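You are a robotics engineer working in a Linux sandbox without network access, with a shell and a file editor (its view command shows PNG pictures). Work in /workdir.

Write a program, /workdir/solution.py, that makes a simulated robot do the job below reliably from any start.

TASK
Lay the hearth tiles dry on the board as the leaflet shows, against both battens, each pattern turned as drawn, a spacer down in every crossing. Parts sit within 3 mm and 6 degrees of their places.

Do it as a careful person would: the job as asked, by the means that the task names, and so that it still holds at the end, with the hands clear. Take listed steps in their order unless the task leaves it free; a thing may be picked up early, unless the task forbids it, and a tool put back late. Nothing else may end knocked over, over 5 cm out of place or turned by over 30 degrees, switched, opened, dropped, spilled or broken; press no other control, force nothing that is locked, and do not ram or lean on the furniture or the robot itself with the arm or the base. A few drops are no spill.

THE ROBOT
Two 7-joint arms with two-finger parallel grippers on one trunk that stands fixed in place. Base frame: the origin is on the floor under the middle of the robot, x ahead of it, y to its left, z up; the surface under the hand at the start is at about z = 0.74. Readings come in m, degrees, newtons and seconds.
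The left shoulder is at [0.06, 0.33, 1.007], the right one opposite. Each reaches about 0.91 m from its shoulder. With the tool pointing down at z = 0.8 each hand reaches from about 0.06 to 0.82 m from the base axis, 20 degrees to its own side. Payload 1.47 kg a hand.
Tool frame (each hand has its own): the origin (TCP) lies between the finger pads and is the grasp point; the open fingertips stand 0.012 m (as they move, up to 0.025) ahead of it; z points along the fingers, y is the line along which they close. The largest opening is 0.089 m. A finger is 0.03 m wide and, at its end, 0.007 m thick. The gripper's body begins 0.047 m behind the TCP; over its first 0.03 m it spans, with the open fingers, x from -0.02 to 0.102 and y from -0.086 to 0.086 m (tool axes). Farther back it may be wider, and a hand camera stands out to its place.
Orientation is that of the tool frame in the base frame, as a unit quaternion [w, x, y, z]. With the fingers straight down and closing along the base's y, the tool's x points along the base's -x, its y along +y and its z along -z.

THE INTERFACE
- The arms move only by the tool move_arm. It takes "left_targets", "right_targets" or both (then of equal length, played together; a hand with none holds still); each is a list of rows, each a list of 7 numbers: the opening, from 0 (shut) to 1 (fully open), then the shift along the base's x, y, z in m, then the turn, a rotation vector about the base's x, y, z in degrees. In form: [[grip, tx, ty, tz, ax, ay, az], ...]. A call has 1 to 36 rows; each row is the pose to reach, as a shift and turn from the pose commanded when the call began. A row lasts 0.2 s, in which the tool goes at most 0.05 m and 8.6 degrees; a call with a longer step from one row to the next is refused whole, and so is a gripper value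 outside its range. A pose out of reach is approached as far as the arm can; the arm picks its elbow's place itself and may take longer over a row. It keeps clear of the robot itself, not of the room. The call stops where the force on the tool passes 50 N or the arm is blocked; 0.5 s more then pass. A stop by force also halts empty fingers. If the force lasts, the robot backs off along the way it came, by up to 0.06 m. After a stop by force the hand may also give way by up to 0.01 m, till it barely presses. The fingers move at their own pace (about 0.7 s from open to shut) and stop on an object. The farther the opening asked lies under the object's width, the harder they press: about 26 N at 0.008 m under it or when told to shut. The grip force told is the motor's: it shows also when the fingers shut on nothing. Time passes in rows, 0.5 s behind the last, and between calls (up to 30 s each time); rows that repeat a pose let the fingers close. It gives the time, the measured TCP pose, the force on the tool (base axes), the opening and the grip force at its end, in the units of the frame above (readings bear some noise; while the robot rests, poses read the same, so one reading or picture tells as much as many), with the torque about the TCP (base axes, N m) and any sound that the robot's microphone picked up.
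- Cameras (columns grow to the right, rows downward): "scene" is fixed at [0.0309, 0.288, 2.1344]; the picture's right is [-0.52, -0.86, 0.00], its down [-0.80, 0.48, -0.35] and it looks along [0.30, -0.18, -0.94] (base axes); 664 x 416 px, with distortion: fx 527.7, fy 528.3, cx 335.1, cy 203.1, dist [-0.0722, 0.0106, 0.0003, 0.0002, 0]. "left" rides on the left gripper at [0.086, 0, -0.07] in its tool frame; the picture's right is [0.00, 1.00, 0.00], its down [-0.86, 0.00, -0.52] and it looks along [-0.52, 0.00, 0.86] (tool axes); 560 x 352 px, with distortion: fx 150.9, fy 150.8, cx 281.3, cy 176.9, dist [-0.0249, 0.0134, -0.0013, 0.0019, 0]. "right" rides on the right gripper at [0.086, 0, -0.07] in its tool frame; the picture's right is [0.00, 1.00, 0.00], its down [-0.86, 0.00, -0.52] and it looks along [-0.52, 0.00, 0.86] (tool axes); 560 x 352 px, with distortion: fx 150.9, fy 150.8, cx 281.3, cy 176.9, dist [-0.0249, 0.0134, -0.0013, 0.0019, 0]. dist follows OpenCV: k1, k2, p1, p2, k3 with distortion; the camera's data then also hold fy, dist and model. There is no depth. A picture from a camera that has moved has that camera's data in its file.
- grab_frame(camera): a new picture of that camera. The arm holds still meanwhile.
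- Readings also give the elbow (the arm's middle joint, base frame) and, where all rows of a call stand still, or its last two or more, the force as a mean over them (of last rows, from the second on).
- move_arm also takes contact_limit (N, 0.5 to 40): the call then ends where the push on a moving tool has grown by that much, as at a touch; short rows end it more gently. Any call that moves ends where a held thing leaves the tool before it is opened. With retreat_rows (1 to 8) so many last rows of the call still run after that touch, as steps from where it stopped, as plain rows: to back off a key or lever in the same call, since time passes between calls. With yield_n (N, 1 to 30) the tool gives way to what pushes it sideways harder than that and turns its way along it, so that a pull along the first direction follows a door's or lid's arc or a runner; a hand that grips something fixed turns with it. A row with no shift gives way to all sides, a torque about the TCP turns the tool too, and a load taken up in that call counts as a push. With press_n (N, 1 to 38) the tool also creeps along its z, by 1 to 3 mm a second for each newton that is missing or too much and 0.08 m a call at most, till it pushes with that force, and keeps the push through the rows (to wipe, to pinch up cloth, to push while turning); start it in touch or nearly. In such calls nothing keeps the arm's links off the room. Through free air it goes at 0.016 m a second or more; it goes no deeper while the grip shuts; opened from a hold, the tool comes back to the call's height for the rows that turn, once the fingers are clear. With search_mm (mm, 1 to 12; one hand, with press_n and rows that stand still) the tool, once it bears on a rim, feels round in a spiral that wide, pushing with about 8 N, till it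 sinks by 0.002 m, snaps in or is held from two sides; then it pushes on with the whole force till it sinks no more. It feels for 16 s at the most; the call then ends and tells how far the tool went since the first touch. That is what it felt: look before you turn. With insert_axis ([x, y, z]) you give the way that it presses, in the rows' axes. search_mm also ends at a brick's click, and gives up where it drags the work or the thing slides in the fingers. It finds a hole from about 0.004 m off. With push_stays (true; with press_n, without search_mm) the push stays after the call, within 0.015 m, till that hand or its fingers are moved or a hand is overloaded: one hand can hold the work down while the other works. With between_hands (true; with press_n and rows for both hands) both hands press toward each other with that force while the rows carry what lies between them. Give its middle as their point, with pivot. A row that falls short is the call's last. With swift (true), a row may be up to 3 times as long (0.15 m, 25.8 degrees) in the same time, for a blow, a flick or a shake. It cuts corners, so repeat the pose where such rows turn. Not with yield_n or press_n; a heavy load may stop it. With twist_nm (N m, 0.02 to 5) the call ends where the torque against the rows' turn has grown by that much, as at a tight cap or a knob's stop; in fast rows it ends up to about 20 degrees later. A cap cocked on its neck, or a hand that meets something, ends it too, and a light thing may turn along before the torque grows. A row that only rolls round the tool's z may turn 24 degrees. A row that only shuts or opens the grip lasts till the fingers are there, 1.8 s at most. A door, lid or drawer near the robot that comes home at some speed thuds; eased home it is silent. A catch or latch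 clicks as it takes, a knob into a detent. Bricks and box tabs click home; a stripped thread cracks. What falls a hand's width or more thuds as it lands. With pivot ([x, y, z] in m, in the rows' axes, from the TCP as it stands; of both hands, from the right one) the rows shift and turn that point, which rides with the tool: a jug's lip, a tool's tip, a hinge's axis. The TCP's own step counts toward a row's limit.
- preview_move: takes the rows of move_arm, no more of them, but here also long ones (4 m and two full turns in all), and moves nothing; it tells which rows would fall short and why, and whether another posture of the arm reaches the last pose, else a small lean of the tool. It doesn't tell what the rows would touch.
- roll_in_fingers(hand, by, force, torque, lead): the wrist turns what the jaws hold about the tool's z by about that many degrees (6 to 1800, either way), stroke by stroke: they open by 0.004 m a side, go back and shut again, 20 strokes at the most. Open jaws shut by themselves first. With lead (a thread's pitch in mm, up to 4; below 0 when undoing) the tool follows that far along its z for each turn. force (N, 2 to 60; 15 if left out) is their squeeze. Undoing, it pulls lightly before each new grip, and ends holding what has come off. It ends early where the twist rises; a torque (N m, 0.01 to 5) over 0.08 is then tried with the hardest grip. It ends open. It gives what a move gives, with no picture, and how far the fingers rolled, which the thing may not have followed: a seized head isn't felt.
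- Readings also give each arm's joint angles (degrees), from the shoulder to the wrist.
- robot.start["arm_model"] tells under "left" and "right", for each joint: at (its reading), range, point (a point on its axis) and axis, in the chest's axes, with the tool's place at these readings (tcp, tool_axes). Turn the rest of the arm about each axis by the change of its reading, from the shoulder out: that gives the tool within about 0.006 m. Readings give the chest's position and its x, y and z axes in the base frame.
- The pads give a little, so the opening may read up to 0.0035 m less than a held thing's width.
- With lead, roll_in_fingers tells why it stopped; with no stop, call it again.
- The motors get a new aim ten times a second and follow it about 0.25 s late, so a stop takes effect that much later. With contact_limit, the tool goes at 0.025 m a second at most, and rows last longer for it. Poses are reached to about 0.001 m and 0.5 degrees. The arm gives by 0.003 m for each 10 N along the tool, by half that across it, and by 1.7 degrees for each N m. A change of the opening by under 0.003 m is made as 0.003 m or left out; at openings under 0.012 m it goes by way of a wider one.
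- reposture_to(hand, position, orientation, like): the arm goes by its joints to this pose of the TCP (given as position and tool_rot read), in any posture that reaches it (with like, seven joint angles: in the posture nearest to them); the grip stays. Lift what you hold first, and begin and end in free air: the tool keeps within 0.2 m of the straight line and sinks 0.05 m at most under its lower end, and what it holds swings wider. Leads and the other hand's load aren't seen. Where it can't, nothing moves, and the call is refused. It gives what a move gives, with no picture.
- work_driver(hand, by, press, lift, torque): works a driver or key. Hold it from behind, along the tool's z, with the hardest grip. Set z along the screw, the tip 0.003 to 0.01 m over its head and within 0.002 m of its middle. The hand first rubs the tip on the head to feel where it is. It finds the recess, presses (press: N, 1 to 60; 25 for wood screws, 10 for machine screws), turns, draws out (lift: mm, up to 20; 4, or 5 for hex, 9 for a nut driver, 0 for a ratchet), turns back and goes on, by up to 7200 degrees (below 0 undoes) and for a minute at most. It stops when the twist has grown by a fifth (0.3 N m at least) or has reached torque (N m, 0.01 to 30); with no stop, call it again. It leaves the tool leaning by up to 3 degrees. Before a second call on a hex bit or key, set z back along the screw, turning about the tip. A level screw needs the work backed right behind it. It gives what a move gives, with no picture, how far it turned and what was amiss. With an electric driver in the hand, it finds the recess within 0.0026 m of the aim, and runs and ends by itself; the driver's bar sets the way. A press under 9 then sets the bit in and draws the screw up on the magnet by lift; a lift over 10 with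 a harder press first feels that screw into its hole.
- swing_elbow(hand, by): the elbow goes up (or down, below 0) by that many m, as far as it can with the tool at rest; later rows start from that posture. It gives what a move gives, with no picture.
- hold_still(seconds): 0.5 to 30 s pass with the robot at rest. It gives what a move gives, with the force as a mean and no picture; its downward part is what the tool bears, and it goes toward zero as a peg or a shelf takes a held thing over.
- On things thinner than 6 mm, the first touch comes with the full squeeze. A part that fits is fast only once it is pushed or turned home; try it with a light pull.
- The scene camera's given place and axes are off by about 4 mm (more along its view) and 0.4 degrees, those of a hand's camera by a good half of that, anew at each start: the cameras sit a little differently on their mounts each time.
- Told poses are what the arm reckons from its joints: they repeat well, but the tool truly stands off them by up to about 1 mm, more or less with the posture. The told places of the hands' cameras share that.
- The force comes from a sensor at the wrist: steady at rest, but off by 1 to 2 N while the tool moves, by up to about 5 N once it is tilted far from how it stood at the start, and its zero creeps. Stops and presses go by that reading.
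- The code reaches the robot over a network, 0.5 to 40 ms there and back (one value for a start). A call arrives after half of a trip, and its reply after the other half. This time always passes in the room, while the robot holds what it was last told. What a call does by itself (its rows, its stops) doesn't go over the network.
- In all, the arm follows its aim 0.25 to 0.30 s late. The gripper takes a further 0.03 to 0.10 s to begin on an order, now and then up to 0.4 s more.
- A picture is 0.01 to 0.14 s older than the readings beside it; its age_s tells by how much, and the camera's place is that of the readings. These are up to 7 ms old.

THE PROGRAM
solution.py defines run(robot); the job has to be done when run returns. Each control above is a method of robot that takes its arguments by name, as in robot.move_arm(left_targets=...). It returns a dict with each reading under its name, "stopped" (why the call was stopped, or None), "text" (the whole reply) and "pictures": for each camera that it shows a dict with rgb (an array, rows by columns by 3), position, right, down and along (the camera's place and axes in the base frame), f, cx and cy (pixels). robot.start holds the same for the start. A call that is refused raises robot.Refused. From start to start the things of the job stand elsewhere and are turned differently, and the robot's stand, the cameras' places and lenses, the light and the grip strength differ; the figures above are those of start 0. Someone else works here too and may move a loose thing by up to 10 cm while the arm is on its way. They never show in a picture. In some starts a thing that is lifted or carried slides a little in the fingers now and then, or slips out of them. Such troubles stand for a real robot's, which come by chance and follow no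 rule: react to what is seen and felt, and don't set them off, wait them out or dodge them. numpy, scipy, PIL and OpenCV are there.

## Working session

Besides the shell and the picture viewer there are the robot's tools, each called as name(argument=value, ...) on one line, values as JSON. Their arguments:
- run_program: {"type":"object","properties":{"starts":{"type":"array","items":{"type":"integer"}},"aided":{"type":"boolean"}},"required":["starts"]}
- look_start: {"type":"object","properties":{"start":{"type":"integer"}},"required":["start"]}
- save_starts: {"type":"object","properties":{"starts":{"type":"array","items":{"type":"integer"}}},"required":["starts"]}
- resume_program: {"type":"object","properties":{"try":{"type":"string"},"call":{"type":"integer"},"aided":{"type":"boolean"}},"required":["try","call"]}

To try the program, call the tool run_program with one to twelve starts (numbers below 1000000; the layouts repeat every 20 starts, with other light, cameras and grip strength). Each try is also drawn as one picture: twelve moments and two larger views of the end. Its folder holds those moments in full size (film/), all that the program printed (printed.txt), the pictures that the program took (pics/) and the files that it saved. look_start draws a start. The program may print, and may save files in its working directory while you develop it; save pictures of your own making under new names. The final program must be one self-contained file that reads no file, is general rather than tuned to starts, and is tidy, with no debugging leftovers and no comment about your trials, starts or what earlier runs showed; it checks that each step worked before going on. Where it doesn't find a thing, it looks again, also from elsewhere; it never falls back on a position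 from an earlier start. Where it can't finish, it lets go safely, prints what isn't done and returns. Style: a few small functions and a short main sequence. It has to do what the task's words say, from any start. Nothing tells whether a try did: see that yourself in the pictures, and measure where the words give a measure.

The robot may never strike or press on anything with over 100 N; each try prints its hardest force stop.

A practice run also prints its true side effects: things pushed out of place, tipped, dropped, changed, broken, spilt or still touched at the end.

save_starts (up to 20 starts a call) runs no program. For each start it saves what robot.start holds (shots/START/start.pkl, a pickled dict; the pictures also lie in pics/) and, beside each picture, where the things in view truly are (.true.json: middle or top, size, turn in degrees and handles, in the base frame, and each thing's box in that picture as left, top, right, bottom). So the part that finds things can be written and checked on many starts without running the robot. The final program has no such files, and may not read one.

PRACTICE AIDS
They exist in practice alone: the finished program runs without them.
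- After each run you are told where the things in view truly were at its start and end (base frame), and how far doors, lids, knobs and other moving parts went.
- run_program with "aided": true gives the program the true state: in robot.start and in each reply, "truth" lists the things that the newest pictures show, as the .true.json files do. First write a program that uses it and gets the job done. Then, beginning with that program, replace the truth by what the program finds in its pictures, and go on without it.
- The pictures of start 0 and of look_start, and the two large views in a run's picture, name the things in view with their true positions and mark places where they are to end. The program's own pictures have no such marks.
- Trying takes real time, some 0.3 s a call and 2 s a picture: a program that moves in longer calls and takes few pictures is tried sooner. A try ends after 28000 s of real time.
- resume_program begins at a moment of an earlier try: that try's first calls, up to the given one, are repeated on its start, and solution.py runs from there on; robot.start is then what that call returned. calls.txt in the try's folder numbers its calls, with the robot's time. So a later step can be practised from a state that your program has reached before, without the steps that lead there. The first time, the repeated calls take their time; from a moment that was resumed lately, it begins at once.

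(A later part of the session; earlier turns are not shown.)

```bash
cd /workdir && ls -la . src && cat build.sh && wc -l src/*.py
```

```text
.:
total 228
drwxr-xr-x 10 agent agent  4096 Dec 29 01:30 .
drwxr-xr-x 22 root  root   4096 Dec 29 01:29 ..
drwxr-xr-x  2 agent agent  4096 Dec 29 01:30 __pycache__
-rw-r--r--  1 agent agent   108 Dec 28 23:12 build.sh
-rw-r--r--  1 agent agent  4053 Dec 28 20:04 cal.pkl
-rw-r--r--  1 agent agent   630 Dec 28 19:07 geo.py
-rw-r--r--  1 agent agent  1042 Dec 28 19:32 mos.py
drwxr-xr-x  2 agent agent  4096 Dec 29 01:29 pics
-rw-r--r--  1 agent agent  1427 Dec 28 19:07 plib.py
-rw-r--r--  1 agent agent  1099 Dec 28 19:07 probe1.py
-rw-r--r--  1 agent agent  1257 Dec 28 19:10 probe2.py
-rw-r--r--  1 agent agent  1944 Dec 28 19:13 probe3.py
-rw-r--r--  1 agent agent  1948 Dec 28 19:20 probe4.py
-rw-r--r--  1 agent agent  1423 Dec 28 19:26 probe5.py
drwxr-xr-x 40 agent agent  4096 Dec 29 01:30 runs
drwxr-xr-x 22 agent agent  4096 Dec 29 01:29 shots
-rw-r--r--  1 agent agent 64901 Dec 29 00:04 solution.py
drwxr-xr-x  2 agent agent  4096 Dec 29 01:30 src
drwxr-xr-x  2 agent agent  4096 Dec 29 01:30 src_v1
drwxr-xr-x  3 agent agent  4096 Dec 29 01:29 start0
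-rw-r--r--  1 agent agent   293 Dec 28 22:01 t1.py
-rw-r--r--  1 agent agent  2426 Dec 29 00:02 t10.py
-rw-r--r--  1 agent agent   866 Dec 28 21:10 t2.py
-rw-r--r--  1 agent agent  3187 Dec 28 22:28 t3.py
-rw-r--r--  1 agent agent   945 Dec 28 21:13 t4.py
-rw-r--r--  1 agent agent  1672 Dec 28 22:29 t5.py
-rw-r--r--  1 agent agent  1946 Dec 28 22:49 t6.py
-rw-r--r--  1 agent agent   984 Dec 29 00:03 t7.py
-rw-r--r--  1 agent agent  1933 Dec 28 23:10 t8.py
-rw-r--r--  1 agent agent   538 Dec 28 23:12 t9.py
-rw-r--r--  1 agent agent  2103 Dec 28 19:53 tv1.py
-rw-r--r--  1 agent agent   430 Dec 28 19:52 tv2.py
-rw-r--r--  1 agent agent  1288 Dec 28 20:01 tv3.py
-rw-r--r--  1 agent agent   782 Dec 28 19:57 tv4.py
-rw-r--r--  1 agent agent  1371 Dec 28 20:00 tv5.py
-rw-r--r--  1 agent agent   540 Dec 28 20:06 tv6.py
-rw-r--r--  1 agent agent  1256 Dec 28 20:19 tv7.py
-rw-r--r--  1 agent agent   728 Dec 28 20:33 tv8.py
-rw-r--r--  1 agent agent   601 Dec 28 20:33 tv9.py
drwxr-xr-x  2 agent agent  4096 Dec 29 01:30 view
-rw-r--r--  1 agent agent  2434 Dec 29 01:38 vw.py

src:
total 96
drwxr-xr-x  2 agent agent  4096 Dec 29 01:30 .
drwxr-xr-x 10 agent agent  4096 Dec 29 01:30 ..
-rw-r--r--  1 agent agent  3465 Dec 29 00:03 a_head.py
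-rw-r--r--  1 agent agent 17135 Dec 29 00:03 b_vision.py
-rw-r--r--  1 agent agent  7557 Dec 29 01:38 c_hand.py
-rw-r--r--  1 agent agent 11069 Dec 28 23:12 d_job.py
-rw-r--r--  1 agent agent 21367 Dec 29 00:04 e_steps.py
-rw-r--r--  1 agent agent  2330 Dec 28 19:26 hand0.py
-rw-r--r--  1 agent agent  1945 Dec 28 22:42 x_drag.py
-rw-r--r--  1 agent agent  1434 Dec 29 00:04 x_drop.py
-rw-r--r--  1 agent agent  1443 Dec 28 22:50 x_search.py
-rw-r--r--  1 agent agent  3237 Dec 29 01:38 z_debug.py
cat src/a_head.py src/b_vision.py src/c_hand.py src/d_job.py src/e_steps.py src/z_debug.py $1 > solution.py
   98 src/a_head.py
  338 src/b_vision.py
  156 src/c_hand.py
  208 src/d_job.py
  444 src/e_steps.py
   38 src/hand0.py
   38 src/x_drag.py
   25 src/x_drop.py
   26 src/x_search.py
   61 src/z_debug.py
 1432 total
```

```bash
cd /workdir && cat src/a_head.py src/b_vision.py
```

```text
"""Lay the hearth tiles, spacers and border strips on the layout board.

Lengths are in mm and angles in degrees. A pose is (x, y, yaw). The board's frame has its
origin in the inner corner of the battens, x along the long batten and y toward it.
"""
from collections import Counter, namedtuple

import cv2
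import numpy as np
from scipy import ndimage, optimize
from scipy.spatial.transform import Rotation

TABLE, SLAB, BATTEN = 740.0, 752.0, 760.0
BOARD_MIDDLE, BOARD_HALF = np.array([108.0, -92.0]), np.array([130.0, 116.0])
# The slab and the two battens, each as its pose, half sizes and top.
BOARD_BLOCKS = [((108, -92, 0), BOARD_HALF, SLAB), ((108, 12, 0), (130, 12), BATTEN), ((-11, -92, 0), (11, 116), BATTEN)]
JOINT = 3.3

# shade is the weight of brightness in matching a kind, worst the misfit that still counts as one.
Kind = namedtuple('Kind', 'half height symmetry shade worst')
KINDS = {
    'corner': Kind((26, 26), 11, 360, 0.2, 0.2),
    'red': Kind((26, 26), 11, 90, 0.2, 0.15),
    'star': Kind((26, 26), 11, 90, 0.5, 0.4),
    'blue': Kind((26, 26), 11, 360, 0.2, 0.15),
    'strip': Kind((53.5, 9), 14, 180, 0.1, 0.2),
    'spacer': Kind((11, 11), 26, 90, 0.5, 0.25),
}
KNOB = (6, 6)
SEAT = SLAB + 2.4  # the foot of a spacer whose disc rests on the tiles

# base is the height of the middle of a part's underside, tilt a rotation vector about x and y.
Part = namedtuple('Part', 'kind pose base tilt', defaults=[TABLE, (0.0, 0.0)])

# Log colour ratios (red/green, green/blue) and log brightness, less those of the table's wood.
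RED, BLACK, BLUE = (0.52, 0.0, -0.3), (-0.15, -0.29, -0.8), (-0.49, -0.62, -0.2)
BEIGE, GREEN, DARK_GREEN = (-0.055, 0.0, 0.4), (-0.83, 0.45, -0.1), (-0.83, 0.45, -0.75)
WOOD, GREY, SHADOW, PINE = (0.0, 0.0, 0.0), (-0.15, -0.2, 0.17), (-0.1, -0.15, -1.2), (0.065, 0.105)
WOOD_OVER_WHITE = (0.145, 0.245, -0.5)  # the table's wood against the gripper's white body


class Trouble(Exception):
    """A step did not work as planned."""


# ---------------------------------------------------------------- geometry

def heading(angle):
    return np.array([np.cos(np.radians(angle)), np.sin(np.radians(angle))])


def wrap(angle, period=360):
    return (angle + period / 2) % period - period / 2


def turned(points, angle):
    c, s = heading(angle)
    return np.asarray(points, float) @ np.array([[c, s], [-s, c]])


def to_world(pose, points):
    return turned(points, pose[2]) + pose[:2]


def to_local(pose, points):
    return turned(np.asarray(points, float) - pose[:2], -pose[2])


def compose(frame, pose):
    return np.r_[to_world(frame, pose[:2]), frame[2] + pose[2]]


def relative(frame, pose):
    return np.r_[to_local(frame, pose[:2]), wrap(pose[2] - frame[2])]


def at_height(points, z):
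    return np.concatenate([points, np.broadcast_to(z, points.shape[:-1])[..., None]], -1)


def mesh(xs, ys):
    return np.stack(np.meshgrid(xs, ys, indexing='ij'), -1).astype(float)



def tilting(tilt):
    return cv2.Rodrigues(np.radians([*tilt, 0.0]))[0]


def on_part(part, points, z):
    """Points of a part's own frame, that high over its underside, in the base frame."""
    return at_height(turned(points, part.pose[2]), z) @ tilting(part.tilt).T + (*part.pose[:2], part.base)


def outside(half, points):
    """How far points lie outside a centred rectangle; below 0 within."""
    over = abs(points) - half
    return np.linalg.norm(np.maximum(over, 0), axis=-1) + np.minimum(over.max(-1), 0)

# ---------------------------------------------------------------- pictures

DETAIL_SCALE = np.array([1, 1, 0.7])
TILTS = [angle * heading(way) for angle, count in ((0, 1), (12, 8), (24, 12)) for way in np.arange(0, 360, 360 / count)]


class View:
    """A hand camera's picture; mount is the camera's shift and turn from its told place."""

    def __init__(self, picture, mount, rise=0.0):
        self.picture, self.rise = picture, rise
        self.rgb = picture['rgb'].astype('f4')
        self.focal = np.array([picture['f'], picture.get('fy', picture['f'])])
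        self.centre = np.array([picture['cx'], picture['cy']])
        logs = np.log(cv2.GaussianBlur(self.rgb, (0, 0), 0.6) + 6)
        tones = np.dstack([-np.diff(logs), logs.mean(2)])
        wood = np.median(tones[305:345, 200:360], (0, 1)) + WOOD_OVER_WHITE
        alike = np.linalg.norm((tones - wood)[..., :2], axis=-1) < 0.1
        self.tones = tones - (np.median(tones[alike], 0) if alike.any() else wood.astype('f4'))
        self.remount(mount)

    def remount(self, mount):
        told = np.array([self.picture[name] for name in ('right', 'down', 'along')], float)
        self.eye = 1000 * np.array(self.picture['position']) - (0, 0, self.rise) + mount[:3] @ told
        self.axes = Rotation.from_rotvec(mount[3:], degrees=True).as_matrix() @ told

    def pixels(self, points):
        """Where points show, and whether they do so clear of the gripper."""
        ray = (points - self.eye) @ self.axes.T
        x, y = np.moveaxis(ray[..., :2] / np.maximum(ray[..., 2:], 1), -1, 0)
        k1, k2, p1, p2, k3 = self.picture['dist']
        r2 = np.minimum(x * x + y * y, 6)
        bulge = 1 + r2 * (k1 + r2 * (k2 + r2 * k3))
        bent = np.stack([x * bulge + 2 * p1 * x * y + p2 * (r2 + 2 * x * x),
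                         y * bulge + 2 * p2 * x * y + p1 * (r2 + 2 * y * y)], -1) * self.focal
        uv, size = bent + self.centre, np.array(self.rgb.shape[1::-1])
        clear = bent[..., 1] < 9 + 0.8 * np.maximum(0, abs(bent[..., 0]) - 85)
        return uv.clip(0, size), clear & ((uv > 1) & (uv < size - 2)).all(-1) & (r2 < 6)

    def sample(self, image, points):
        uv, seen = self.pixels(points)
        return cv2.remap(image, uv.astype('f4'), None, cv2.INTER_LINEAR), seen

    def on_plane(self, uv, z):
        """The points at height z that these pixels show."""
        flat = cv2.undistortPointsIter(((uv - self.centre) / self.focal)[:, None], np.eye(3),
                                       np.array(self.picture['dist'], float), None, None,
                                       (cv2.TERM_CRITERIA_COUNT, 20, 0))[:, 0]
        ray = at_height(flat, 1.0) @ self.axes
        return self.eye[:2] + ray[:, :2] * ((z - self.eye[2]) / ray[:, 2])[:, None]


class Plan:
    """What some views show at height z, as seen from straight above."""

    def __init__(self, views, low, high, z, step=2.0):
        self.step = step
        self.xy = mesh(np.arange(low[0], high[0], step), np.arange(low[1], high[1], step))
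        points = at_height(self.xy, z)
        total, weights = 0, 0
        for view in views:
            tones, seen = view.sample(view.tones, points)
            weight = seen * (200 / np.linalg.norm(points - view.eye, axis=-1)) ** 12
            total, weights = total + tones * weight[..., None], weights + weight
        self.seen = weights > 0
        self.tones = (total / np.maximum(weights, 1e-30)[..., None]).astype('f4')

    def misfit(self, tones, mask, shade):
        """For each place, 1 less its correlation with a drawing; shade weighs the brightness."""
        def correlate(image, kernel):
            return cv2.filter2D(image, -1, kernel.astype('f4'), borderType=cv2.BORDER_CONSTANT)
        scale = np.array([1, 1, shade], 'f4')
        image, tones = self.tones * scale, tones * scale * mask[..., None]
        tones[mask, 2] -= tones[mask, 2].mean()
        power = correlate((image ** 2).sum(2), mask) - correlate(image[..., 2], mask) ** 2 / mask.sum()
        shared = sum(correlate(image[..., i], tones[..., i]) for i in range(3))
        own = (tones ** 2).sum()
        return 1 - shared / np.sqrt(own * np.maximum(power, 0.4 * own))

    def matches(self, draw, radius, yaws, shade, worst):
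        """(misfit, pose) of the places where draw(points) fits, best first."""
        span = np.arange(-(radius // self.step), radius // self.step + 1) * self.step
        misfits = np.array([self.misfit(*draw(turned(mesh(span, span), -yaw)), shade) for yaw in yaws])
        best = misfits.min(0)
        peaks = (best == ndimage.minimum_filter(best, 9)) & (best < worst)
        found = [(best[i, j], np.r_[self.xy[i, j], yaws[misfits[:, i, j].argmin()]])
                 for i, j in np.argwhere(peaks)]
        return sorted(found, key=lambda match: match[0])


def draw_part(kind, points, ground=WOOD):
    """A part's tones over its ground's at points of its own frame, and the mask of it with a rim."""
    x, y = np.moveaxis(points, -1, 0)
    radius, ring = np.hypot(x, y), np.hypot(x - 26, y)
    ray = abs(wrap(np.degrees(np.arctan2(y, x)), 45))
    layers = {
        'corner': [(True, RED), (y > x, BLACK), (abs(y - x) < 2.8, BEIGE)],
        'red': [(True, RED)],
        'star': [(True, BEIGE), (radius < 22 / (1 + ray / 15.6), BLACK)],
        'blue': [(True, BLUE), (ring < 23, BEIGE), (ring < 13.5, RED), (ring < 5.5, BEIGE)],
        'strip': [(True, BLACK)],
        'spacer': [(True, DARK_GREEN), (outside(KNOB, points) <= 0, GREEN)],
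    }[kind]
    gap = radius - 10.5 if kind == 'spacer' else outside(KINDS[kind].half, points)
    tones = np.zeros(x.shape + (3,))
    for region, tone in layers:
        tones[region & (gap <= 0)] = np.subtract(tone, ground)
    return tones, gap < (7 if ground == WOOD else 2.5)


def detail(tones, step, grain=0.6):
    """The lines and edges in tones that are sampled at that step, without the broad shading."""
    tones = tones.astype('f4')
    return cv2.GaussianBlur(tones, (0, 0), grain / step) - cv2.GaussianBlur(tones, (0, 0), (grain + 2.9) / step)


def draw_detail(kind, points, step, grain=0.6, joints=()):
    """The detail of a part and its mask; joints are the headings of its sides that have a dark joint."""
    tones, mask = draw_part(kind, points, GREY)
    for side in joints:
        tones[points @ heading(side) > KINDS[kind].half[side // 90 % 2]] = np.subtract(SHADOW, GREY)
    return detail(tones, step, grain), mask


def detail_matches(plan, kind, yaws, grain=0.6, joints=()):
    """(misfit, pose) of the places where a plan shows the detail of a part, best first."""
    plan.tones = detail(plan.tones, plan.step, grain)
    return plan.matches(lambda points: draw_detail(kind, points, plan.step, grain, joints),
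                        np.hypot(*KINDS[kind].half) + 8, yaws, DETAIL_SCALE[2], 0.8)


def draw_crossing(points, step):
    """The detail of the dark joints between four tiles, and its mask."""
    across, along = abs(points).min(-1), abs(points).max(-1)
    joints = ((JOINT / 2 - across) / step + 0.5).clip(0, 1)
    return detail(joints[..., None] * (0, 0, -1), step), (across < 5) & (along < 22)


def foreign(tones):
    """Whether tones are neither the table's wood nor the battens' pine."""
    chroma = tones[..., :2]
    return (np.linalg.norm(chroma, axis=-1) > 0.14) & (np.linalg.norm(chroma - PINE, axis=-1) > 0.14)


def board_marks(tones):
    """Tones reduced to what shows the board, bare or tiled: the battens' pine, and all that is no wood."""
    pine = (tones[..., :2] @ PINE / np.dot(PINE, PINE)).clip(0, 1) * ~foreign(tones)
    return np.dstack([0.4 * pine, 0 * pine, foreign(tones)]).astype('f4')


def draw_board(points):
    """The board's marks at points about its middle, and the mask of it with a rim of table."""
    gap = outside(BOARD_HALF, points)
    x, y = np.moveaxis(points + BOARD_MIDDLE, -1, 0)
    slab = (gap <= 0) & (x > 0) & (y < 0)
    return np.dstack([0.4 * (gap <= 0) * ~slab, 0 * gap, slab]), gap < 14


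def face_misfit(views, kind, step, grain):
    """A function that tells how badly the views show the upper face of a part, 0 at best."""
    grid = mesh(*(np.arange(-half - 9, half + 9.1, step) for half in KINDS[kind].half))
    drawn, mask = draw_detail(kind, grid, step, grain)
    drawn = drawn[mask] * DETAIL_SCALE
    own = (drawn ** 2).sum()

    def misfit(part):
        points, likeness = on_part(part, grid, KINDS[kind].height), 0
        for view in views:
            tones, seen = view.sample(view.tones, points)
            shown = detail(tones, step, grain)[mask] * DETAIL_SCALE * seen[mask, None]
            likeness += (shown * drawn).sum() / np.sqrt(own * max((shown ** 2).sum(), 0.4 * own))
        return 1 - likeness / len(views)
    return misfit


def best_lie(misfit, part, stride):
    """The part shifted, turned and tilted to where it fits best, starting with steps of that size."""
    def changed(by):
        pose, base, tilt = part.pose + by[:3] * (1, 1, 2), part.base + by[3], part.tilt + 3 * by[4:]
        return Part(part.kind, pose, base, tilt)
    options = {'initial_simplex': stride * np.eye(7, 6, -1), 'xatol': 0.1, 'fatol': 1e-3, 'maxfev': 400}
    return changed(optimize.minimize(lambda by: misfit(changed(by)), np.zeros(6), method='Nelder-Mead', options=options).x)


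def face_lies(views, kind, middle):
    """(misfit, part) for the parts of a kind near middle, however they lie; the last view is from above."""
    coarse, fine = face_misfit(views, kind, 1.5, 1.5), face_misfit(views, kind, 0.8, 0.6)
    height, eye, hints = KINDS[kind].height, views[-1].eye, []
    for base in (TABLE, SLAB, SLAB + 11):
        plan = Plan(views[-1:], middle - 140, middle + 140, base + height, 1.5)
        yaws = np.arange(0, KINDS[kind].symmetry, 3 if kind == 'strip' else 5)
        hints += [(misfit, (pose[:2] - eye[:2]) / (eye[2] - base - height), pose[2])
                  for misfit, pose in detail_matches(plan, kind, yaws, 1.5)
                  if np.linalg.norm(pose[:2] - middle) < 90]
    rays, lies = [], []
    for _, ray, yaw in sorted(hints, key=lambda hint: hint[0]):
        if len(rays) < 6 and all(np.linalg.norm(ray - other) > 0.03 for other in rays):
            rays.append(ray)
            part = min((Part(kind, np.r_[eye[:2] + ray * (eye[2] - base - height) - tilting(tilt)[:2, 2] * height, yaw], base, tilt)
                        for base in np.arange(TABLE, TABLE + 42, 4) for tilt in TILTS), key=coarse)
            part = best_lie(fine, best_lie(coarse, part, 2), 0.8)
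            lies.append((fine(part), part))
    return sorted(lies, key=lambda lie: lie[0])


# ---------------------------------------------------------------- edges

Trace = namedtuple('Trace', 'outline uv weights seen')


def edge(start, end, z, pitch):
    """Rows (x, y, z, normal x, normal y) along an edge; the normal points to its right."""
    start, end = np.array(start, float), np.array(end, float)
    length = np.linalg.norm(end - start)
    count = max(1, round(length / pitch))
    points = start + np.outer((np.arange(count) + 0.5) / count, end - start)
    return np.c_[at_height(points, z), np.tile(turned((end - start) / length, -90), (count, 1))]


def box_outline(half, pose, base, top, eye):
    """A box's outline as seen from eye: the foot of a side that faces it, else that side's top."""
    rows = []
    for quarter in range(4):
        out, across = half[quarter % 2], half[1 - quarter % 2]
        ends = turned([(out, 1 - across), (out, across - 1)], 90 * quarter)
        facing = to_local(pose, eye[:2]) @ heading(90 * quarter) > out
        rows.append(edge(*ends, base if facing else top, min(across / 1.5, 7)))
    return np.vstack(rows)


def board_outline():
    (left, near), (right, far) = BOARD_MIDDLE - BOARD_HALF, BOARD_MIDDLE + BOARD_HALF
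    return np.vstack([edge((3, near), (right - 3, near), SLAB, 8),
                      edge((right, near + 3), (right, -3), SLAB, 8),
                      edge((right - 3, far), (left + 3, far), BATTEN, 8),
                      edge((left, far - 3), (left, near + 3), BATTEN, 8)])


def edge_profiles(view, outline, pose, span):
    """The strength of the picture's edges across each row of an outline, at the offsets in span."""
    points, normals = to_world(pose, outline[:, :2]), turned(outline[:, 3:], pose[2])
    grid = (points[:, None, None] + normals[:, None, None] * span[:, None, None]
            + turned(normals, 90)[:, None, None] * np.linspace(-2.5, 2.5, 5)[:, None])
    grid = at_height(grid, outline[:, 2, None, None]).reshape(len(outline), -1, 3)
    colours, seen = view.sample(view.rgb, grid)
    colours = colours.reshape(len(outline), len(span), -1, 3).mean(2)
    slope = ndimage.gaussian_filter1d(colours, 0.5 / (span[1] - span[0]), axis=1, order=1)
    return np.linalg.norm(slope, axis=-1), seen.all(1)


def lever(outline):
    """How far each row of an outline moves across itself for each unit of (x, y, yaw)."""
    arm = turned(outline[:, :2], 90) * np.pi / 180
    return np.c_[outline[:, 3:], (arm * outline[:, 3:]).sum(1)]


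def snap(view, outline, pose, shift, turn):
    """The pose within that shift and turn at which an outline lies on the strongest edges."""
    arms = lever(outline)
    reach = shift + turn * abs(arms[:, 2]).max() + 1
    span = np.arange(-reach, reach, 0.25)
    strength, seen = edge_profiles(view, outline, pose, span)
    strength = np.sqrt(strength)
    shifts = np.linspace(-shift, shift, 2 * int(shift / 0.5) + 1)
    tries = np.stack(np.meshgrid(shifts, shifts, np.linspace(-turn, turn, 21)), -1).reshape(-1, 3)
    score = -1e-3 * np.linalg.norm(tries, axis=1)
    for arm, row in zip(arms[seen], strength[seen]):
        score += np.interp(tries @ arm, span, row)
    return compose(pose, tries[score.argmax()])


def trace(view, outline, pose, reach):
    """The pixel of the edge within reach of each row of an outline; its weight is 0 if none."""
    span = np.arange(-reach, reach + 0.1, 0.15)
    strength, seen = edge_profiles(view, outline, pose, span)
    peak = (strength * np.exp(-(span / reach) ** 2)).argmax(1).clip(2, len(span) - 3)
    window = peak[:, None] + np.arange(-2, 3)
    curve = np.polyfit(span[:5] - span[2], np.take_along_axis(strength, window, 1).T, 2)
    vertex = -curve[1] / np.minimum(2 * curve[0], -1e-6)
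    found = seen & (abs(vertex) < 0.6) & (curve[2] > 0.25)
    offset = np.where(found, span[peak] + vertex, 0)[:, None]
    points = at_height(to_world(pose, outline[:, :2] + outline[:, 3:] * offset), outline[:, 2])
    uv = view.pixels(points)[0]
    aside = view.pixels(points + at_height(turned(outline[:, 3:], pose[2]), 0.0))[0]
    return Trace(outline, uv, found * np.minimum(np.linalg.norm(aside - uv, axis=1), 1.0), seen)


def gaps(view, traced, pose, swell=0.0):
    """How far the traced edges lie off the outline at this pose, weighted."""
    rows = traced.outline
    points = to_local(pose, view.on_plane(traced.uv, rows[:, 2]))
    return (((points - rows[:, :2]) * rows[:, 3:]).sum(1) - swell) * traced.weights


def support(traced, errors):
    """The share of an outline's visible rows that have an edge where they should."""
    return ((traced.weights > 0) & (abs(errors) < 0.5)).sum() / max(traced.seen.sum(), 8)


def fit(view, outline, pose, shift, turn):
    """The pose near this one at which an outline shows, and its support."""
    pose = snap(view, outline, pose, shift, turn)
    traced = trace(view, outline, pose, 2.4)
    best = optimize.least_squares(
        lambda d: np.r_[gaps(view, traced, pose + d[:3], d[3]), d * [0.1, 0.1, 0.1, 1.0]],
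        np.zeros(4), loss='soft_l1', f_scale=0.2)
    return pose + best.x[:3], support(traced, best.fun[:-4])


def slab_shows(view, rows, board):
    """Whether each open side of the slab that is in view has grey within and wood without."""
    points = to_world(board, rows[:, None, :2] + rows[:, None, 3:] * np.array([[-4], [4]]))
    points = at_height(points, SLAB)
    tones, seen = view.sample(view.tones, points)
    steps = (tones[:, 0, :2] - tones[:, 1, :2]) @ GREY[:2] / np.dot(GREY[:2], GREY[:2])
    sharp = seen.all(1) & (np.linalg.norm(np.diff(view.pixels(points)[0], axis=1)[:, 0], axis=1) > 3)
    sides = [steps[sharp & (rows[:, 3:] @ heading(angle) > 0.5)] for angle in (0, 270)]
    return all(np.median(side) > 0.2 for side in sides if len(side) > 5)


def calibrate(views, board):
    """The camera's mount and the board's pose that its views agree on, and their support."""
    def errors(guess):
        for view in views:
            view.remount(guess[:6])
        return [gaps(view, traced, guess[6:]) for view, traced in zip(views, traces)]

    guess = np.r_[np.zeros(6), board]
    for reach in (12, 6, 3, 2.4):
        traces = [trace(view, BOARD_OUTLINE, guess[6:], reach) for view in views]
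        guess = optimize.least_squares(
            lambda g: np.concatenate(errors(g) + [g[:3] / 20, g[3:6] / 2]),
            guess, loss='cauchy', f_scale=reach / 8).x
    return guess[:6], guess[6:], np.mean(list(map(support, traces, errors(guess))))


BOARD_OUTLINE = board_outline()
```

```bash
cd /workdir && cat src/c_hand.py src/d_job.py
```

```text
# ---------------------------------------------------------------- hands
# A stance is the TCP's (x, y, z, yaw, lean, roll). At yaw 0 the camera is on the robot's side of
# the fingers, which close along y; a lean swings the fingertips away from the camera.

CAMERA = np.array([86.0, 0.0, -70.0])
HULL = np.array([(x, y, z) for xs, half, z in (((-15, 15), 45, 25), ((-20, 102), 86, -47), ((-45, 120), 86, -130))
                 for x in np.linspace(*xs, 3) for y in (-half, 0, half)])
PAD, KNUCKLE = 6.45, 13.0  # a finger's thickness at its tip, and from 8 mm above that
CRUISE = 820.0


def tool_axes(stance):
    (c, s), (u, v), (p, q) = map(heading, stance[3:])
    return np.array([[-c * u, -s, c * v], [-s * u, c, s * v], [-v, 0, -u]]) @ [[1, 0, 0], [0, p, -q], [0, q, p]]


def stance_of(position, axes):
    angles = np.arctan2(-axes[1, 0], -axes[0, 0]), np.arcsin(-axes[2, 0]), np.arctan2(-axes[2, 1], -axes[2, 2])
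    return np.r_[position, np.degrees(angles)]


def tip_length(opening):
    return np.interp(opening, (0, 12, 52, 62, 89), (25, 25.5, 23.3, 21.2, 13))


def tips_at(xy, z, yaw, lean, opening):
    """The stance that has the fingertips at xy and their lowest corner at height z."""
    ahead, down = heading(lean)[::-1] * tip_length(opening)
    corner = 12 * abs(np.sin(np.radians(lean)))
    return np.r_[xy - ahead * heading(yaw), z + down + corner, yaw, lean, 0]


def raised(stance, by):
    return stance + (0, 0, by, 0, 0, 0)


def finger_prints(stance, opening):
    """Points on the fingertips, and on the knuckles above them."""
    tip, gap = tip_length(opening), opening / 2
    return np.array([(x, y * side, z) for x in np.linspace(-15, 15, 5) for side in (-1, 1) for y, z in (
        (gap, tip), (gap + PAD, tip), (gap + KNUCKLE, tip - 8))]) @ tool_axes(stance).T + stance[:3]


class Hand:
    def __init__(self, robot, name):
        self.robot, self.name, self.side = robot, name, 1 if name == 'left' else -1
        self.shoulder = np.array([60.0, 330.0 * self.side, 1007.0])
        self.home = np.array([330.0, 420.0 * self.side, 990.0, 60.0 * self.side, 0.0, 0.0])
        self.mount, self.rise, self.asked, self.stopped = np.zeros(6), 0.0, 89.0, None
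        self.read(robot.start, 1)

    def read(self, reply, trust):
        """Take in a reply, and draw the aim that share of the way toward the measured pose."""
        w, x, y, z = reply[self.name + '_tool_rot']
        turn = Rotation.from_quat([x, y, z, w])
        self.position = 1000 * np.array(reply[self.name + '_position']) - (0, 0, self.rise)
        self.opening = 1000 * reply[self.name + '_opening']
        self.joints = reply[self.name + '_joint angles']
        if trust == 1:
            self.aim, self.turn = self.position, turn
        self.aim = self.aim + trust * (self.position - self.aim)
        self.turn = Rotation.from_rotvec(trust * (turn * self.turn.inv()).as_rotvec()) * self.turn

    @property
    def stance(self):
        return stance_of(self.aim, self.turn.as_matrix())

    @property
    def holds(self):
        return self.opening > self.asked + 4

    @property
    def wound_up(self):
        """Whether the shoulder's joints have wandered toward their limits."""
        return max(abs(self.joints[0]), abs(self.joints[2])) > 125

    def bearing(self, point):
        return np.degrees(np.arctan2(point[1] - self.shoulder[1], point[0] - self.shoulder[0]))

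    def wrist(self, stance):
        """The wrist's angle; it cannot pass through 0."""
        return self.side * (stance[3] - self.bearing(stance)) % 360

    def strain(self, stance):
        """A cost that grows toward the limits of the arm."""
        hub = stance[:3] - 247 * tool_axes(stance)[:, 2] - self.shoulder
        far, near = np.linalg.norm(hub), np.linalg.norm(hub[:2])
        return (np.interp(far, (650, 705, 720), (0, 3, 100)) + np.interp(near, (130, 160, 260), (100, 4, 0))
                + np.interp(abs(self.wrist(stance) - 180), (150, 163, 170), (0, 1, 100))
                + np.hypot(*stance[4:]) / 5 + max(0, -self.side * stance[1] - 30) / 40)

    def path(self, stances, step):
        """Stances at most a row apart that lead through these."""
        rows = [self.stance]
        for goal in stances:
            last, goal = rows[-1], np.array(goal, float)
            goal[3] = (last[3] + self.side * (self.wrist(goal) - self.wrist(last))
                       + self.bearing(goal) - self.bearing(last))
            count = max(np.linalg.norm((goal - last)[:3]) / step, abs(goal - last)[3:].sum() / 8.3)
            rows += [*np.linspace(last, goal, int(count) + 2)[1:], goal]
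        return rows[1:]

    def run_rows(self, rows, **options):
        """Play one call's stances; False if the hand did not get to the last."""
        turns = Rotation.from_matrix([tool_axes(row) for row in rows]) * self.turn.inv()
        targets = np.c_[np.full(len(rows), self.asked / 89), (np.array(rows)[:, :3] - self.aim) / 1000,
                        turns.as_rotvec(degrees=True)]
        reply = self.robot.move_arm(**{self.name + '_targets': targets.tolist()}, **options)
        self.aim, self.turn = rows[-1][:3], turns[-1] * self.turn
        pressed = np.linalg.norm(reply[self.name + '_contact_force']) > 10
        self.stopped = bool(reply['stopped'] or pressed)
        self.read(reply, 0 if pressed else 0.3)
        arrived = not self.stopped and np.linalg.norm(self.position - rows[-1][:3]) < 3
        if reply['stopped'] or not (arrived or pressed):
            self.read(reply, 1)
        if pressed: log('  PRESSED', reply[self.name + '_contact_force'], reply['stopped'], self.position)
        return arrived

    def feel(self, *stances, step=40, opening=None, **options):
        """Move through these stances, catching up once if the arm lags; False if it was stopped."""
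        if opening is not None:
            self.asked = opening
        rows = self.path(stances, step)
        while rows:
            count = 36 if np.ptp([row[3] for row in [self.stance] + rows[:36]]) < 160 else 20
            batch, rows = rows[:count], rows[count:]
            if not self.run_rows(batch, **options):
                if not self.stopped: log('  SHORT', self.name, self.position - batch[-1][:3], self.joints)
                if self.stopped or not self.run_rows(self.path(batch[-1:], step)[:20], **options):
                    return False
        return True

    def move(self, *stances, **options):
        if not self.feel(*stances, **options):
            raise Trouble(f'the {self.name} hand did not get through')

    def touch(self, stance, margin):
        """Feel down to a stance and that margin beyond; gives how far above it the hand was stopped."""
        free = self.feel(raised(stance, -margin), step=0.9, contact_limit=3)
        return -np.inf if free else self.position[2] - stance[2]

    def set_fingers(self, opening):
        self.asked = opening
        reply = self.robot.move_arm(**{self.name + '_targets': [[opening / 89] + [0] * 6] * 3})
        self.read(reply, 0)

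    def unfold(self):
        """Take up the posture that leaves the wrist its whole range."""
        x, y, z, w = Rotation.from_matrix(tool_axes(self.home)).as_quat()
        self.read(self.robot.reposture_to(hand=self.name, position=(self.home[:3] / 1000).tolist(),
                                          orientation=[w, x, y, z], like=[30, -20, -20, 125, -10, 75, -115]), 1)

    def view(self):
        return View(self.robot.grab_frame(camera=self.name)['pictures'][self.name], self.mount, self.rise)


# ---------------------------------------------------------------- the work place

LEANS = (0, 6, -6, 12, -12, 20, -20)
FIELD = (180, -560), (900, 620)


def part_matches(plan, kind, yaws, leeway):
    shape = KINDS[kind]
    return plan.matches(lambda points: draw_part(kind, points),
                        np.hypot(*shape.half) + 8, yaws, shape.shade, shape.worst + leeway)


def find_parts(plan, kinds, step, leeway=0.0):
    """The parts of these kinds that a plan shows, the surest first."""
    found = [(misfit, Part(kind, pose)) for kind in kinds for misfit, pose in part_matches(
        plan, kind, np.arange(0, KINDS[kind].symmetry, step / 2 if kind == 'strip' else step), leeway)]
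    parts = []
    for _, part in sorted(found, key=lambda match: match[0]):
        if all(outside(KINDS[other.kind].half, to_local(other.pose, part.pose[:2])) > 8 for other in parts):
            parts.append(part)
    return parts


def large(mask, width):
    """What is left of a mask where it is at least that many cells wide."""
    return cv2.morphologyEx(mask.astype('u1'), cv2.MORPH_OPEN, np.ones((width, width), 'u1')) > 0


class Site:
    """The two hands, and what is known of the table. Laid parts have their pose in the board's frame."""

    def __init__(self, robot):
        self.hands = [Hand(robot, 'right'), Hand(robot, 'left')]
        self.hand = self.hands[0]
        self.board = self.room = self.taken = self.landed = self.lost = None
        self.loose, self.laid, self.failed, self.blanks = [], [], [], []

    # ---- getting about

    def headroom(self, stance):
        """How far the gripper keeps from the things that stand up or lean back, like the leaflet."""
        if self.room is None:
            return 100.0
        points = stance[:3] + HULL @ tool_axes(stance).T
        points[:, 0] -= 0.45 * (points[:, 2] - TABLE)
        return ndimage.map_coordinates(self.room, ((points[:, :2] - FIELD[0]) / 2).T, order=0, mode='nearest').min()

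    def parts(self):
        """All known parts, in the base frame."""
        return self.loose + [part._replace(pose=compose(self.board, part.pose)) for part in self.laid]

    def clearance(self, points, but):
        """How far points keep from the board and all parts but one; height over a thing counts threefold."""
        blocks = [(compose(self.board, np.array(pose)), half, top) for pose, half, top in BOARD_BLOCKS]
        blocks += [(part.pose, KINDS[part.kind].half, part.base + KINDS[part.kind].height)
                   for part in self.parts() if part is not but]
        return min(np.maximum(outside(half, to_local(pose, points[:, :2])), 3 * (points[:, 2] - top)).min()
                   for pose, half, top in blocks)

    def cost(self, hand, stance):
        setbacks = sum(name == hand.name and np.linalg.norm(old[:3] - stance[:3]) < 40
                       and abs(wrap(old[3] - stance[3])) < 40 for name, old in self.failed)
        return hand.strain(stance) + np.interp(self.headroom(stance), (0, 8, 35), (30, 5, 0)) + 6 * setbacks

    def travel(self, hand, goal, opening=None, height=CRUISE, step=40):
        """Rise, cross at that height, drawing back from tall things as needed, and come down to goal."""
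        if hand is not self.hand:
            self.travel(self.hand, self.hand.home)
            self.hand = hand
        start = hand.stance
        ends = [raised(end, max(0, height - end[2])) for end in (start, goal)]

        def route(back):
            lane = max(start[0], goal[0]) - back
            way = [ends[0], *(np.r_[min(end[0], lane), end[1:]] for end in ends), ends[1], goal]
            return [b for a, b in zip([start] + way, way) if abs(b - a).max() > 0.01] or [goal]

        def worst(back):
            return max(self.cost(hand, row) for row in hand.path(route(back), 40)) + back / 60

        way = route(min(range(0, 200, 40), key=worst))
        if start[2] < height - 1 and opening not in (None, hand.asked):
            hand.move(way.pop(0))
        hand.move(*way or [goal], opening=opening, step=step)

    def look(self, hand, point, yaw, height=890, lead=0, opening=None):
        """A view from over point, at about that yaw, with the point lead toward the fingers."""
        if hand.wound_up and not hand.holds:
            log('  UNFOLD', hand.name, hand.joints)
            self.travel(hand, hand.home)
            hand.unfold()
        stances = [np.r_[point + (CAMERA[0] - lead) * heading(yaw + by), height + CAMERA[2], yaw + by, 0, 0]
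                   for by in range(-180, 180, 15)]
        self.travel(hand, min(stances, key=lambda s: self.cost(hand, s) + abs(s[3] - yaw) / 45), opening)
        return hand.view()

    # ---- the board

    def board_edges(self, view):
        """The rows of the board's outline that show in a view, of the sides that show fairly well."""
        rows = BOARD_OUTLINE
        share = (SLAB + 11 - rows[:, 2:3]) / (view.eye[2] - rows[:, 2:3])
        over = rows[:, :2] + share * (to_local(self.board, view.eye[:2]) - rows[:, :2])
        shown = view.pixels(at_height(to_world(self.board, rows[:, :2]), rows[:, 2]))[1]
        for part in filter(None, self.laid + [self.landed]):
            shown &= outside(KINDS[part.kind].half, to_local(part.pose, over)) > 7
        return rows[shown & ((rows[:, 3:] @ rows[shown, 3:].T > 0.5).sum(1) >= 6)]

    def find_board(self, views):
        """Find the board anywhere at first, later within a push of where it was."""
        plan = Plan(views, *FIELD, SLAB, 4)
        plan.tones = board_marks(plan.tones)
        known = self.board is not None
        yaws = self.board[2] + np.arange(-30, 31, 3) if known else np.arange(0, 360, 3)
        fits = []
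        for misfit, middle in plan.matches(draw_board, 190, yaws, 1, 0.45):
            if len(fits) < 4 and not (known and np.linalg.norm(to_local(self.board, middle[:2]) - BOARD_MIDDLE) > 150):
                view = min(views, key=lambda view: np.linalg.norm(view.eye[:2] - middle[:2]))
                board, agreed = fit(view, BOARD_OUTLINE, compose(middle, np.r_[-BOARD_MIDDLE, 0]), 6, 2.5)
                fits.append((misfit + (1 - agreed) / 2, board))
        log('  find_board', [round(float(f[0]), 2) for f in fits])
        doubt, board = min(fits, key=lambda found: found[0], default=(1, None))
        if doubt > 0.55:
            raise Trouble('the board is not to be seen')
        self.board = board

    def look_for_board(self, hand):
        middle = to_world(self.board, BOARD_MIDDLE)
        self.find_board([self.look(hand, middle + (0, y * hand.side), 90 * hand.side, 990) for y in (-80, 60)])

    def board_in(self, view):
        """The board's pose in a close view; None if it is not about where it was."""
        rows = self.board_edges(view)
        if len(rows):
            board, agreed = fit(view, rows, self.board, 2, 0.6)
            if agreed < 0.8 or abs(relative(self.board, board)).max() > 1.5: log('  board', self.hand.name, relative(self.board, board), agreed, len(rows))
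            if agreed > 0.65 and slab_shows(view, rows, board):
                return board
        log('  BOARD not seen', len(rows))
        return None

    def look_at_work(self, hand, point, yaw, lead=0, opening=None, height=890):
        """A view from over a point of the board, which also keeps the board's pose up to date."""
        for _ in range(2):
            view = self.look(hand, to_world(self.board, point), yaw, height, lead, opening)
            board = self.board_in(view)
            if board is not None:
                self.board = board
                return view
            self.look_for_board(hand)
        raise Trouble('the board is not to be made out')

    def gauge(self, hand):
        """Find the board's height by touch, and the camera's mount from views of the board."""
        self.look_for_board(hand)
        middle = to_world(self.board, BOARD_MIDDLE)
        bearing = hand.bearing(middle)
        spot = tips_at(middle - 45 * heading(bearing), SLAB, bearing + 90 * hand.side, 0, 0)
        self.travel(hand, raised(spot, 12), 0)
        rise = hand.touch(spot, 6)
        if abs(rise) > 4:
            raise Trouble('the board is not to be felt')
        hand.rise, hand.aim = hand.rise + rise, hand.aim - (0, 0, rise)
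        views = [self.look(hand, middle + turned(offset, bearing), bearing + turn * hand.side, height)
                 for *offset, turn, height in ((-70, -55, 25, 900), (-70, 55, 25, 990), (-20, 70, 115, 900),
                                               (-20, -70, 115, 990), (50, -45, 205, 900), (50, 45, 205, 970))]
        self.find_board(views)
        mount, board, agreed = calibrate(views, self.board)
        log('gauge', hand.name, rise, mount, board, agreed)
        if agreed < 0.65:
            raise Trouble('the views of the board disagree')
        hand.mount, self.board = mount, board

    # ---- the table

    def survey(self):
        """Sweep the table with both hands for the board, the loose parts and what stands tall."""
        xs = [490] if self.board is None else to_world(self.board, BOARD_MIDDLE)[0] + np.array([-140, 30])
        spots = [(x, y) for y, order in ((330, 1), (70, -1)) for x in xs[::order]]
        views = [self.look(hand, np.array([x, y * hand.side]), 90 * hand.side, 1030)
                 for hand in sorted(self.hands, key=lambda hand: hand is not self.hand) for x, y in spots]
        self.find_board(views)
        plan = Plan(views, *FIELD, TABLE + 11)
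        wood = large(plan.seen & (np.linalg.norm(plan.tones[..., :2], axis=-1) < 0.13), 15)
        middle, size, yaw = cv2.minAreaRect(plan.xy[wood].astype('f4'))
        free = outside(np.array(size) / 2, to_local(np.r_[middle, yaw], plan.xy)) < -4
        free &= outside(BOARD_HALF, to_local(self.board, plan.xy) - BOARD_MIDDLE) > 4
        blobs = ndimage.label(large(free & (plan.tones[..., 1] < -0.1), 5))[0]
        tall = np.maximum.accumulate((blobs > 0) & (np.bincount(blobs.ravel())[blobs] * plan.step ** 2 > 6500))
        self.room = ndimage.distance_transform_edt(~tall) * plan.step
        free &= plan.seen & ~tall
        parts = [part for part in find_parts(plan, KINDS, 10, 0.25)
                 if free[tuple(np.round((part.pose[:2] - FIELD[0]) / plan.step).astype(int))]]
        parts.sort(key=lambda part: sum(np.linalg.norm(part.pose[:2] - spot) < 15 for spot in self.blanks))
        missing = Counter(kind for kind, _ in leaflet()) - Counter(part.kind for part in self.laid)
        self.loose = [part for kind in missing for part in [p for p in parts if p.kind == kind][:missing[kind]]]
        debug_survey(self, plan, tall)


def measure(view, kind, pose, base, shift, turn):
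    """The exact pose of a part that stands on base near that pose, and the support for it."""
    top = base + KINDS[kind].height
    half, foot = (KNOB, top) if kind == 'spacer' else (KINDS[kind].half, base)
    for reach in ((shift, turn), (1.5, 2)):
        pose, agreed = fit(view, box_outline(half, pose, foot, top, view.eye), pose, *reach)
    return pose, agreed
```

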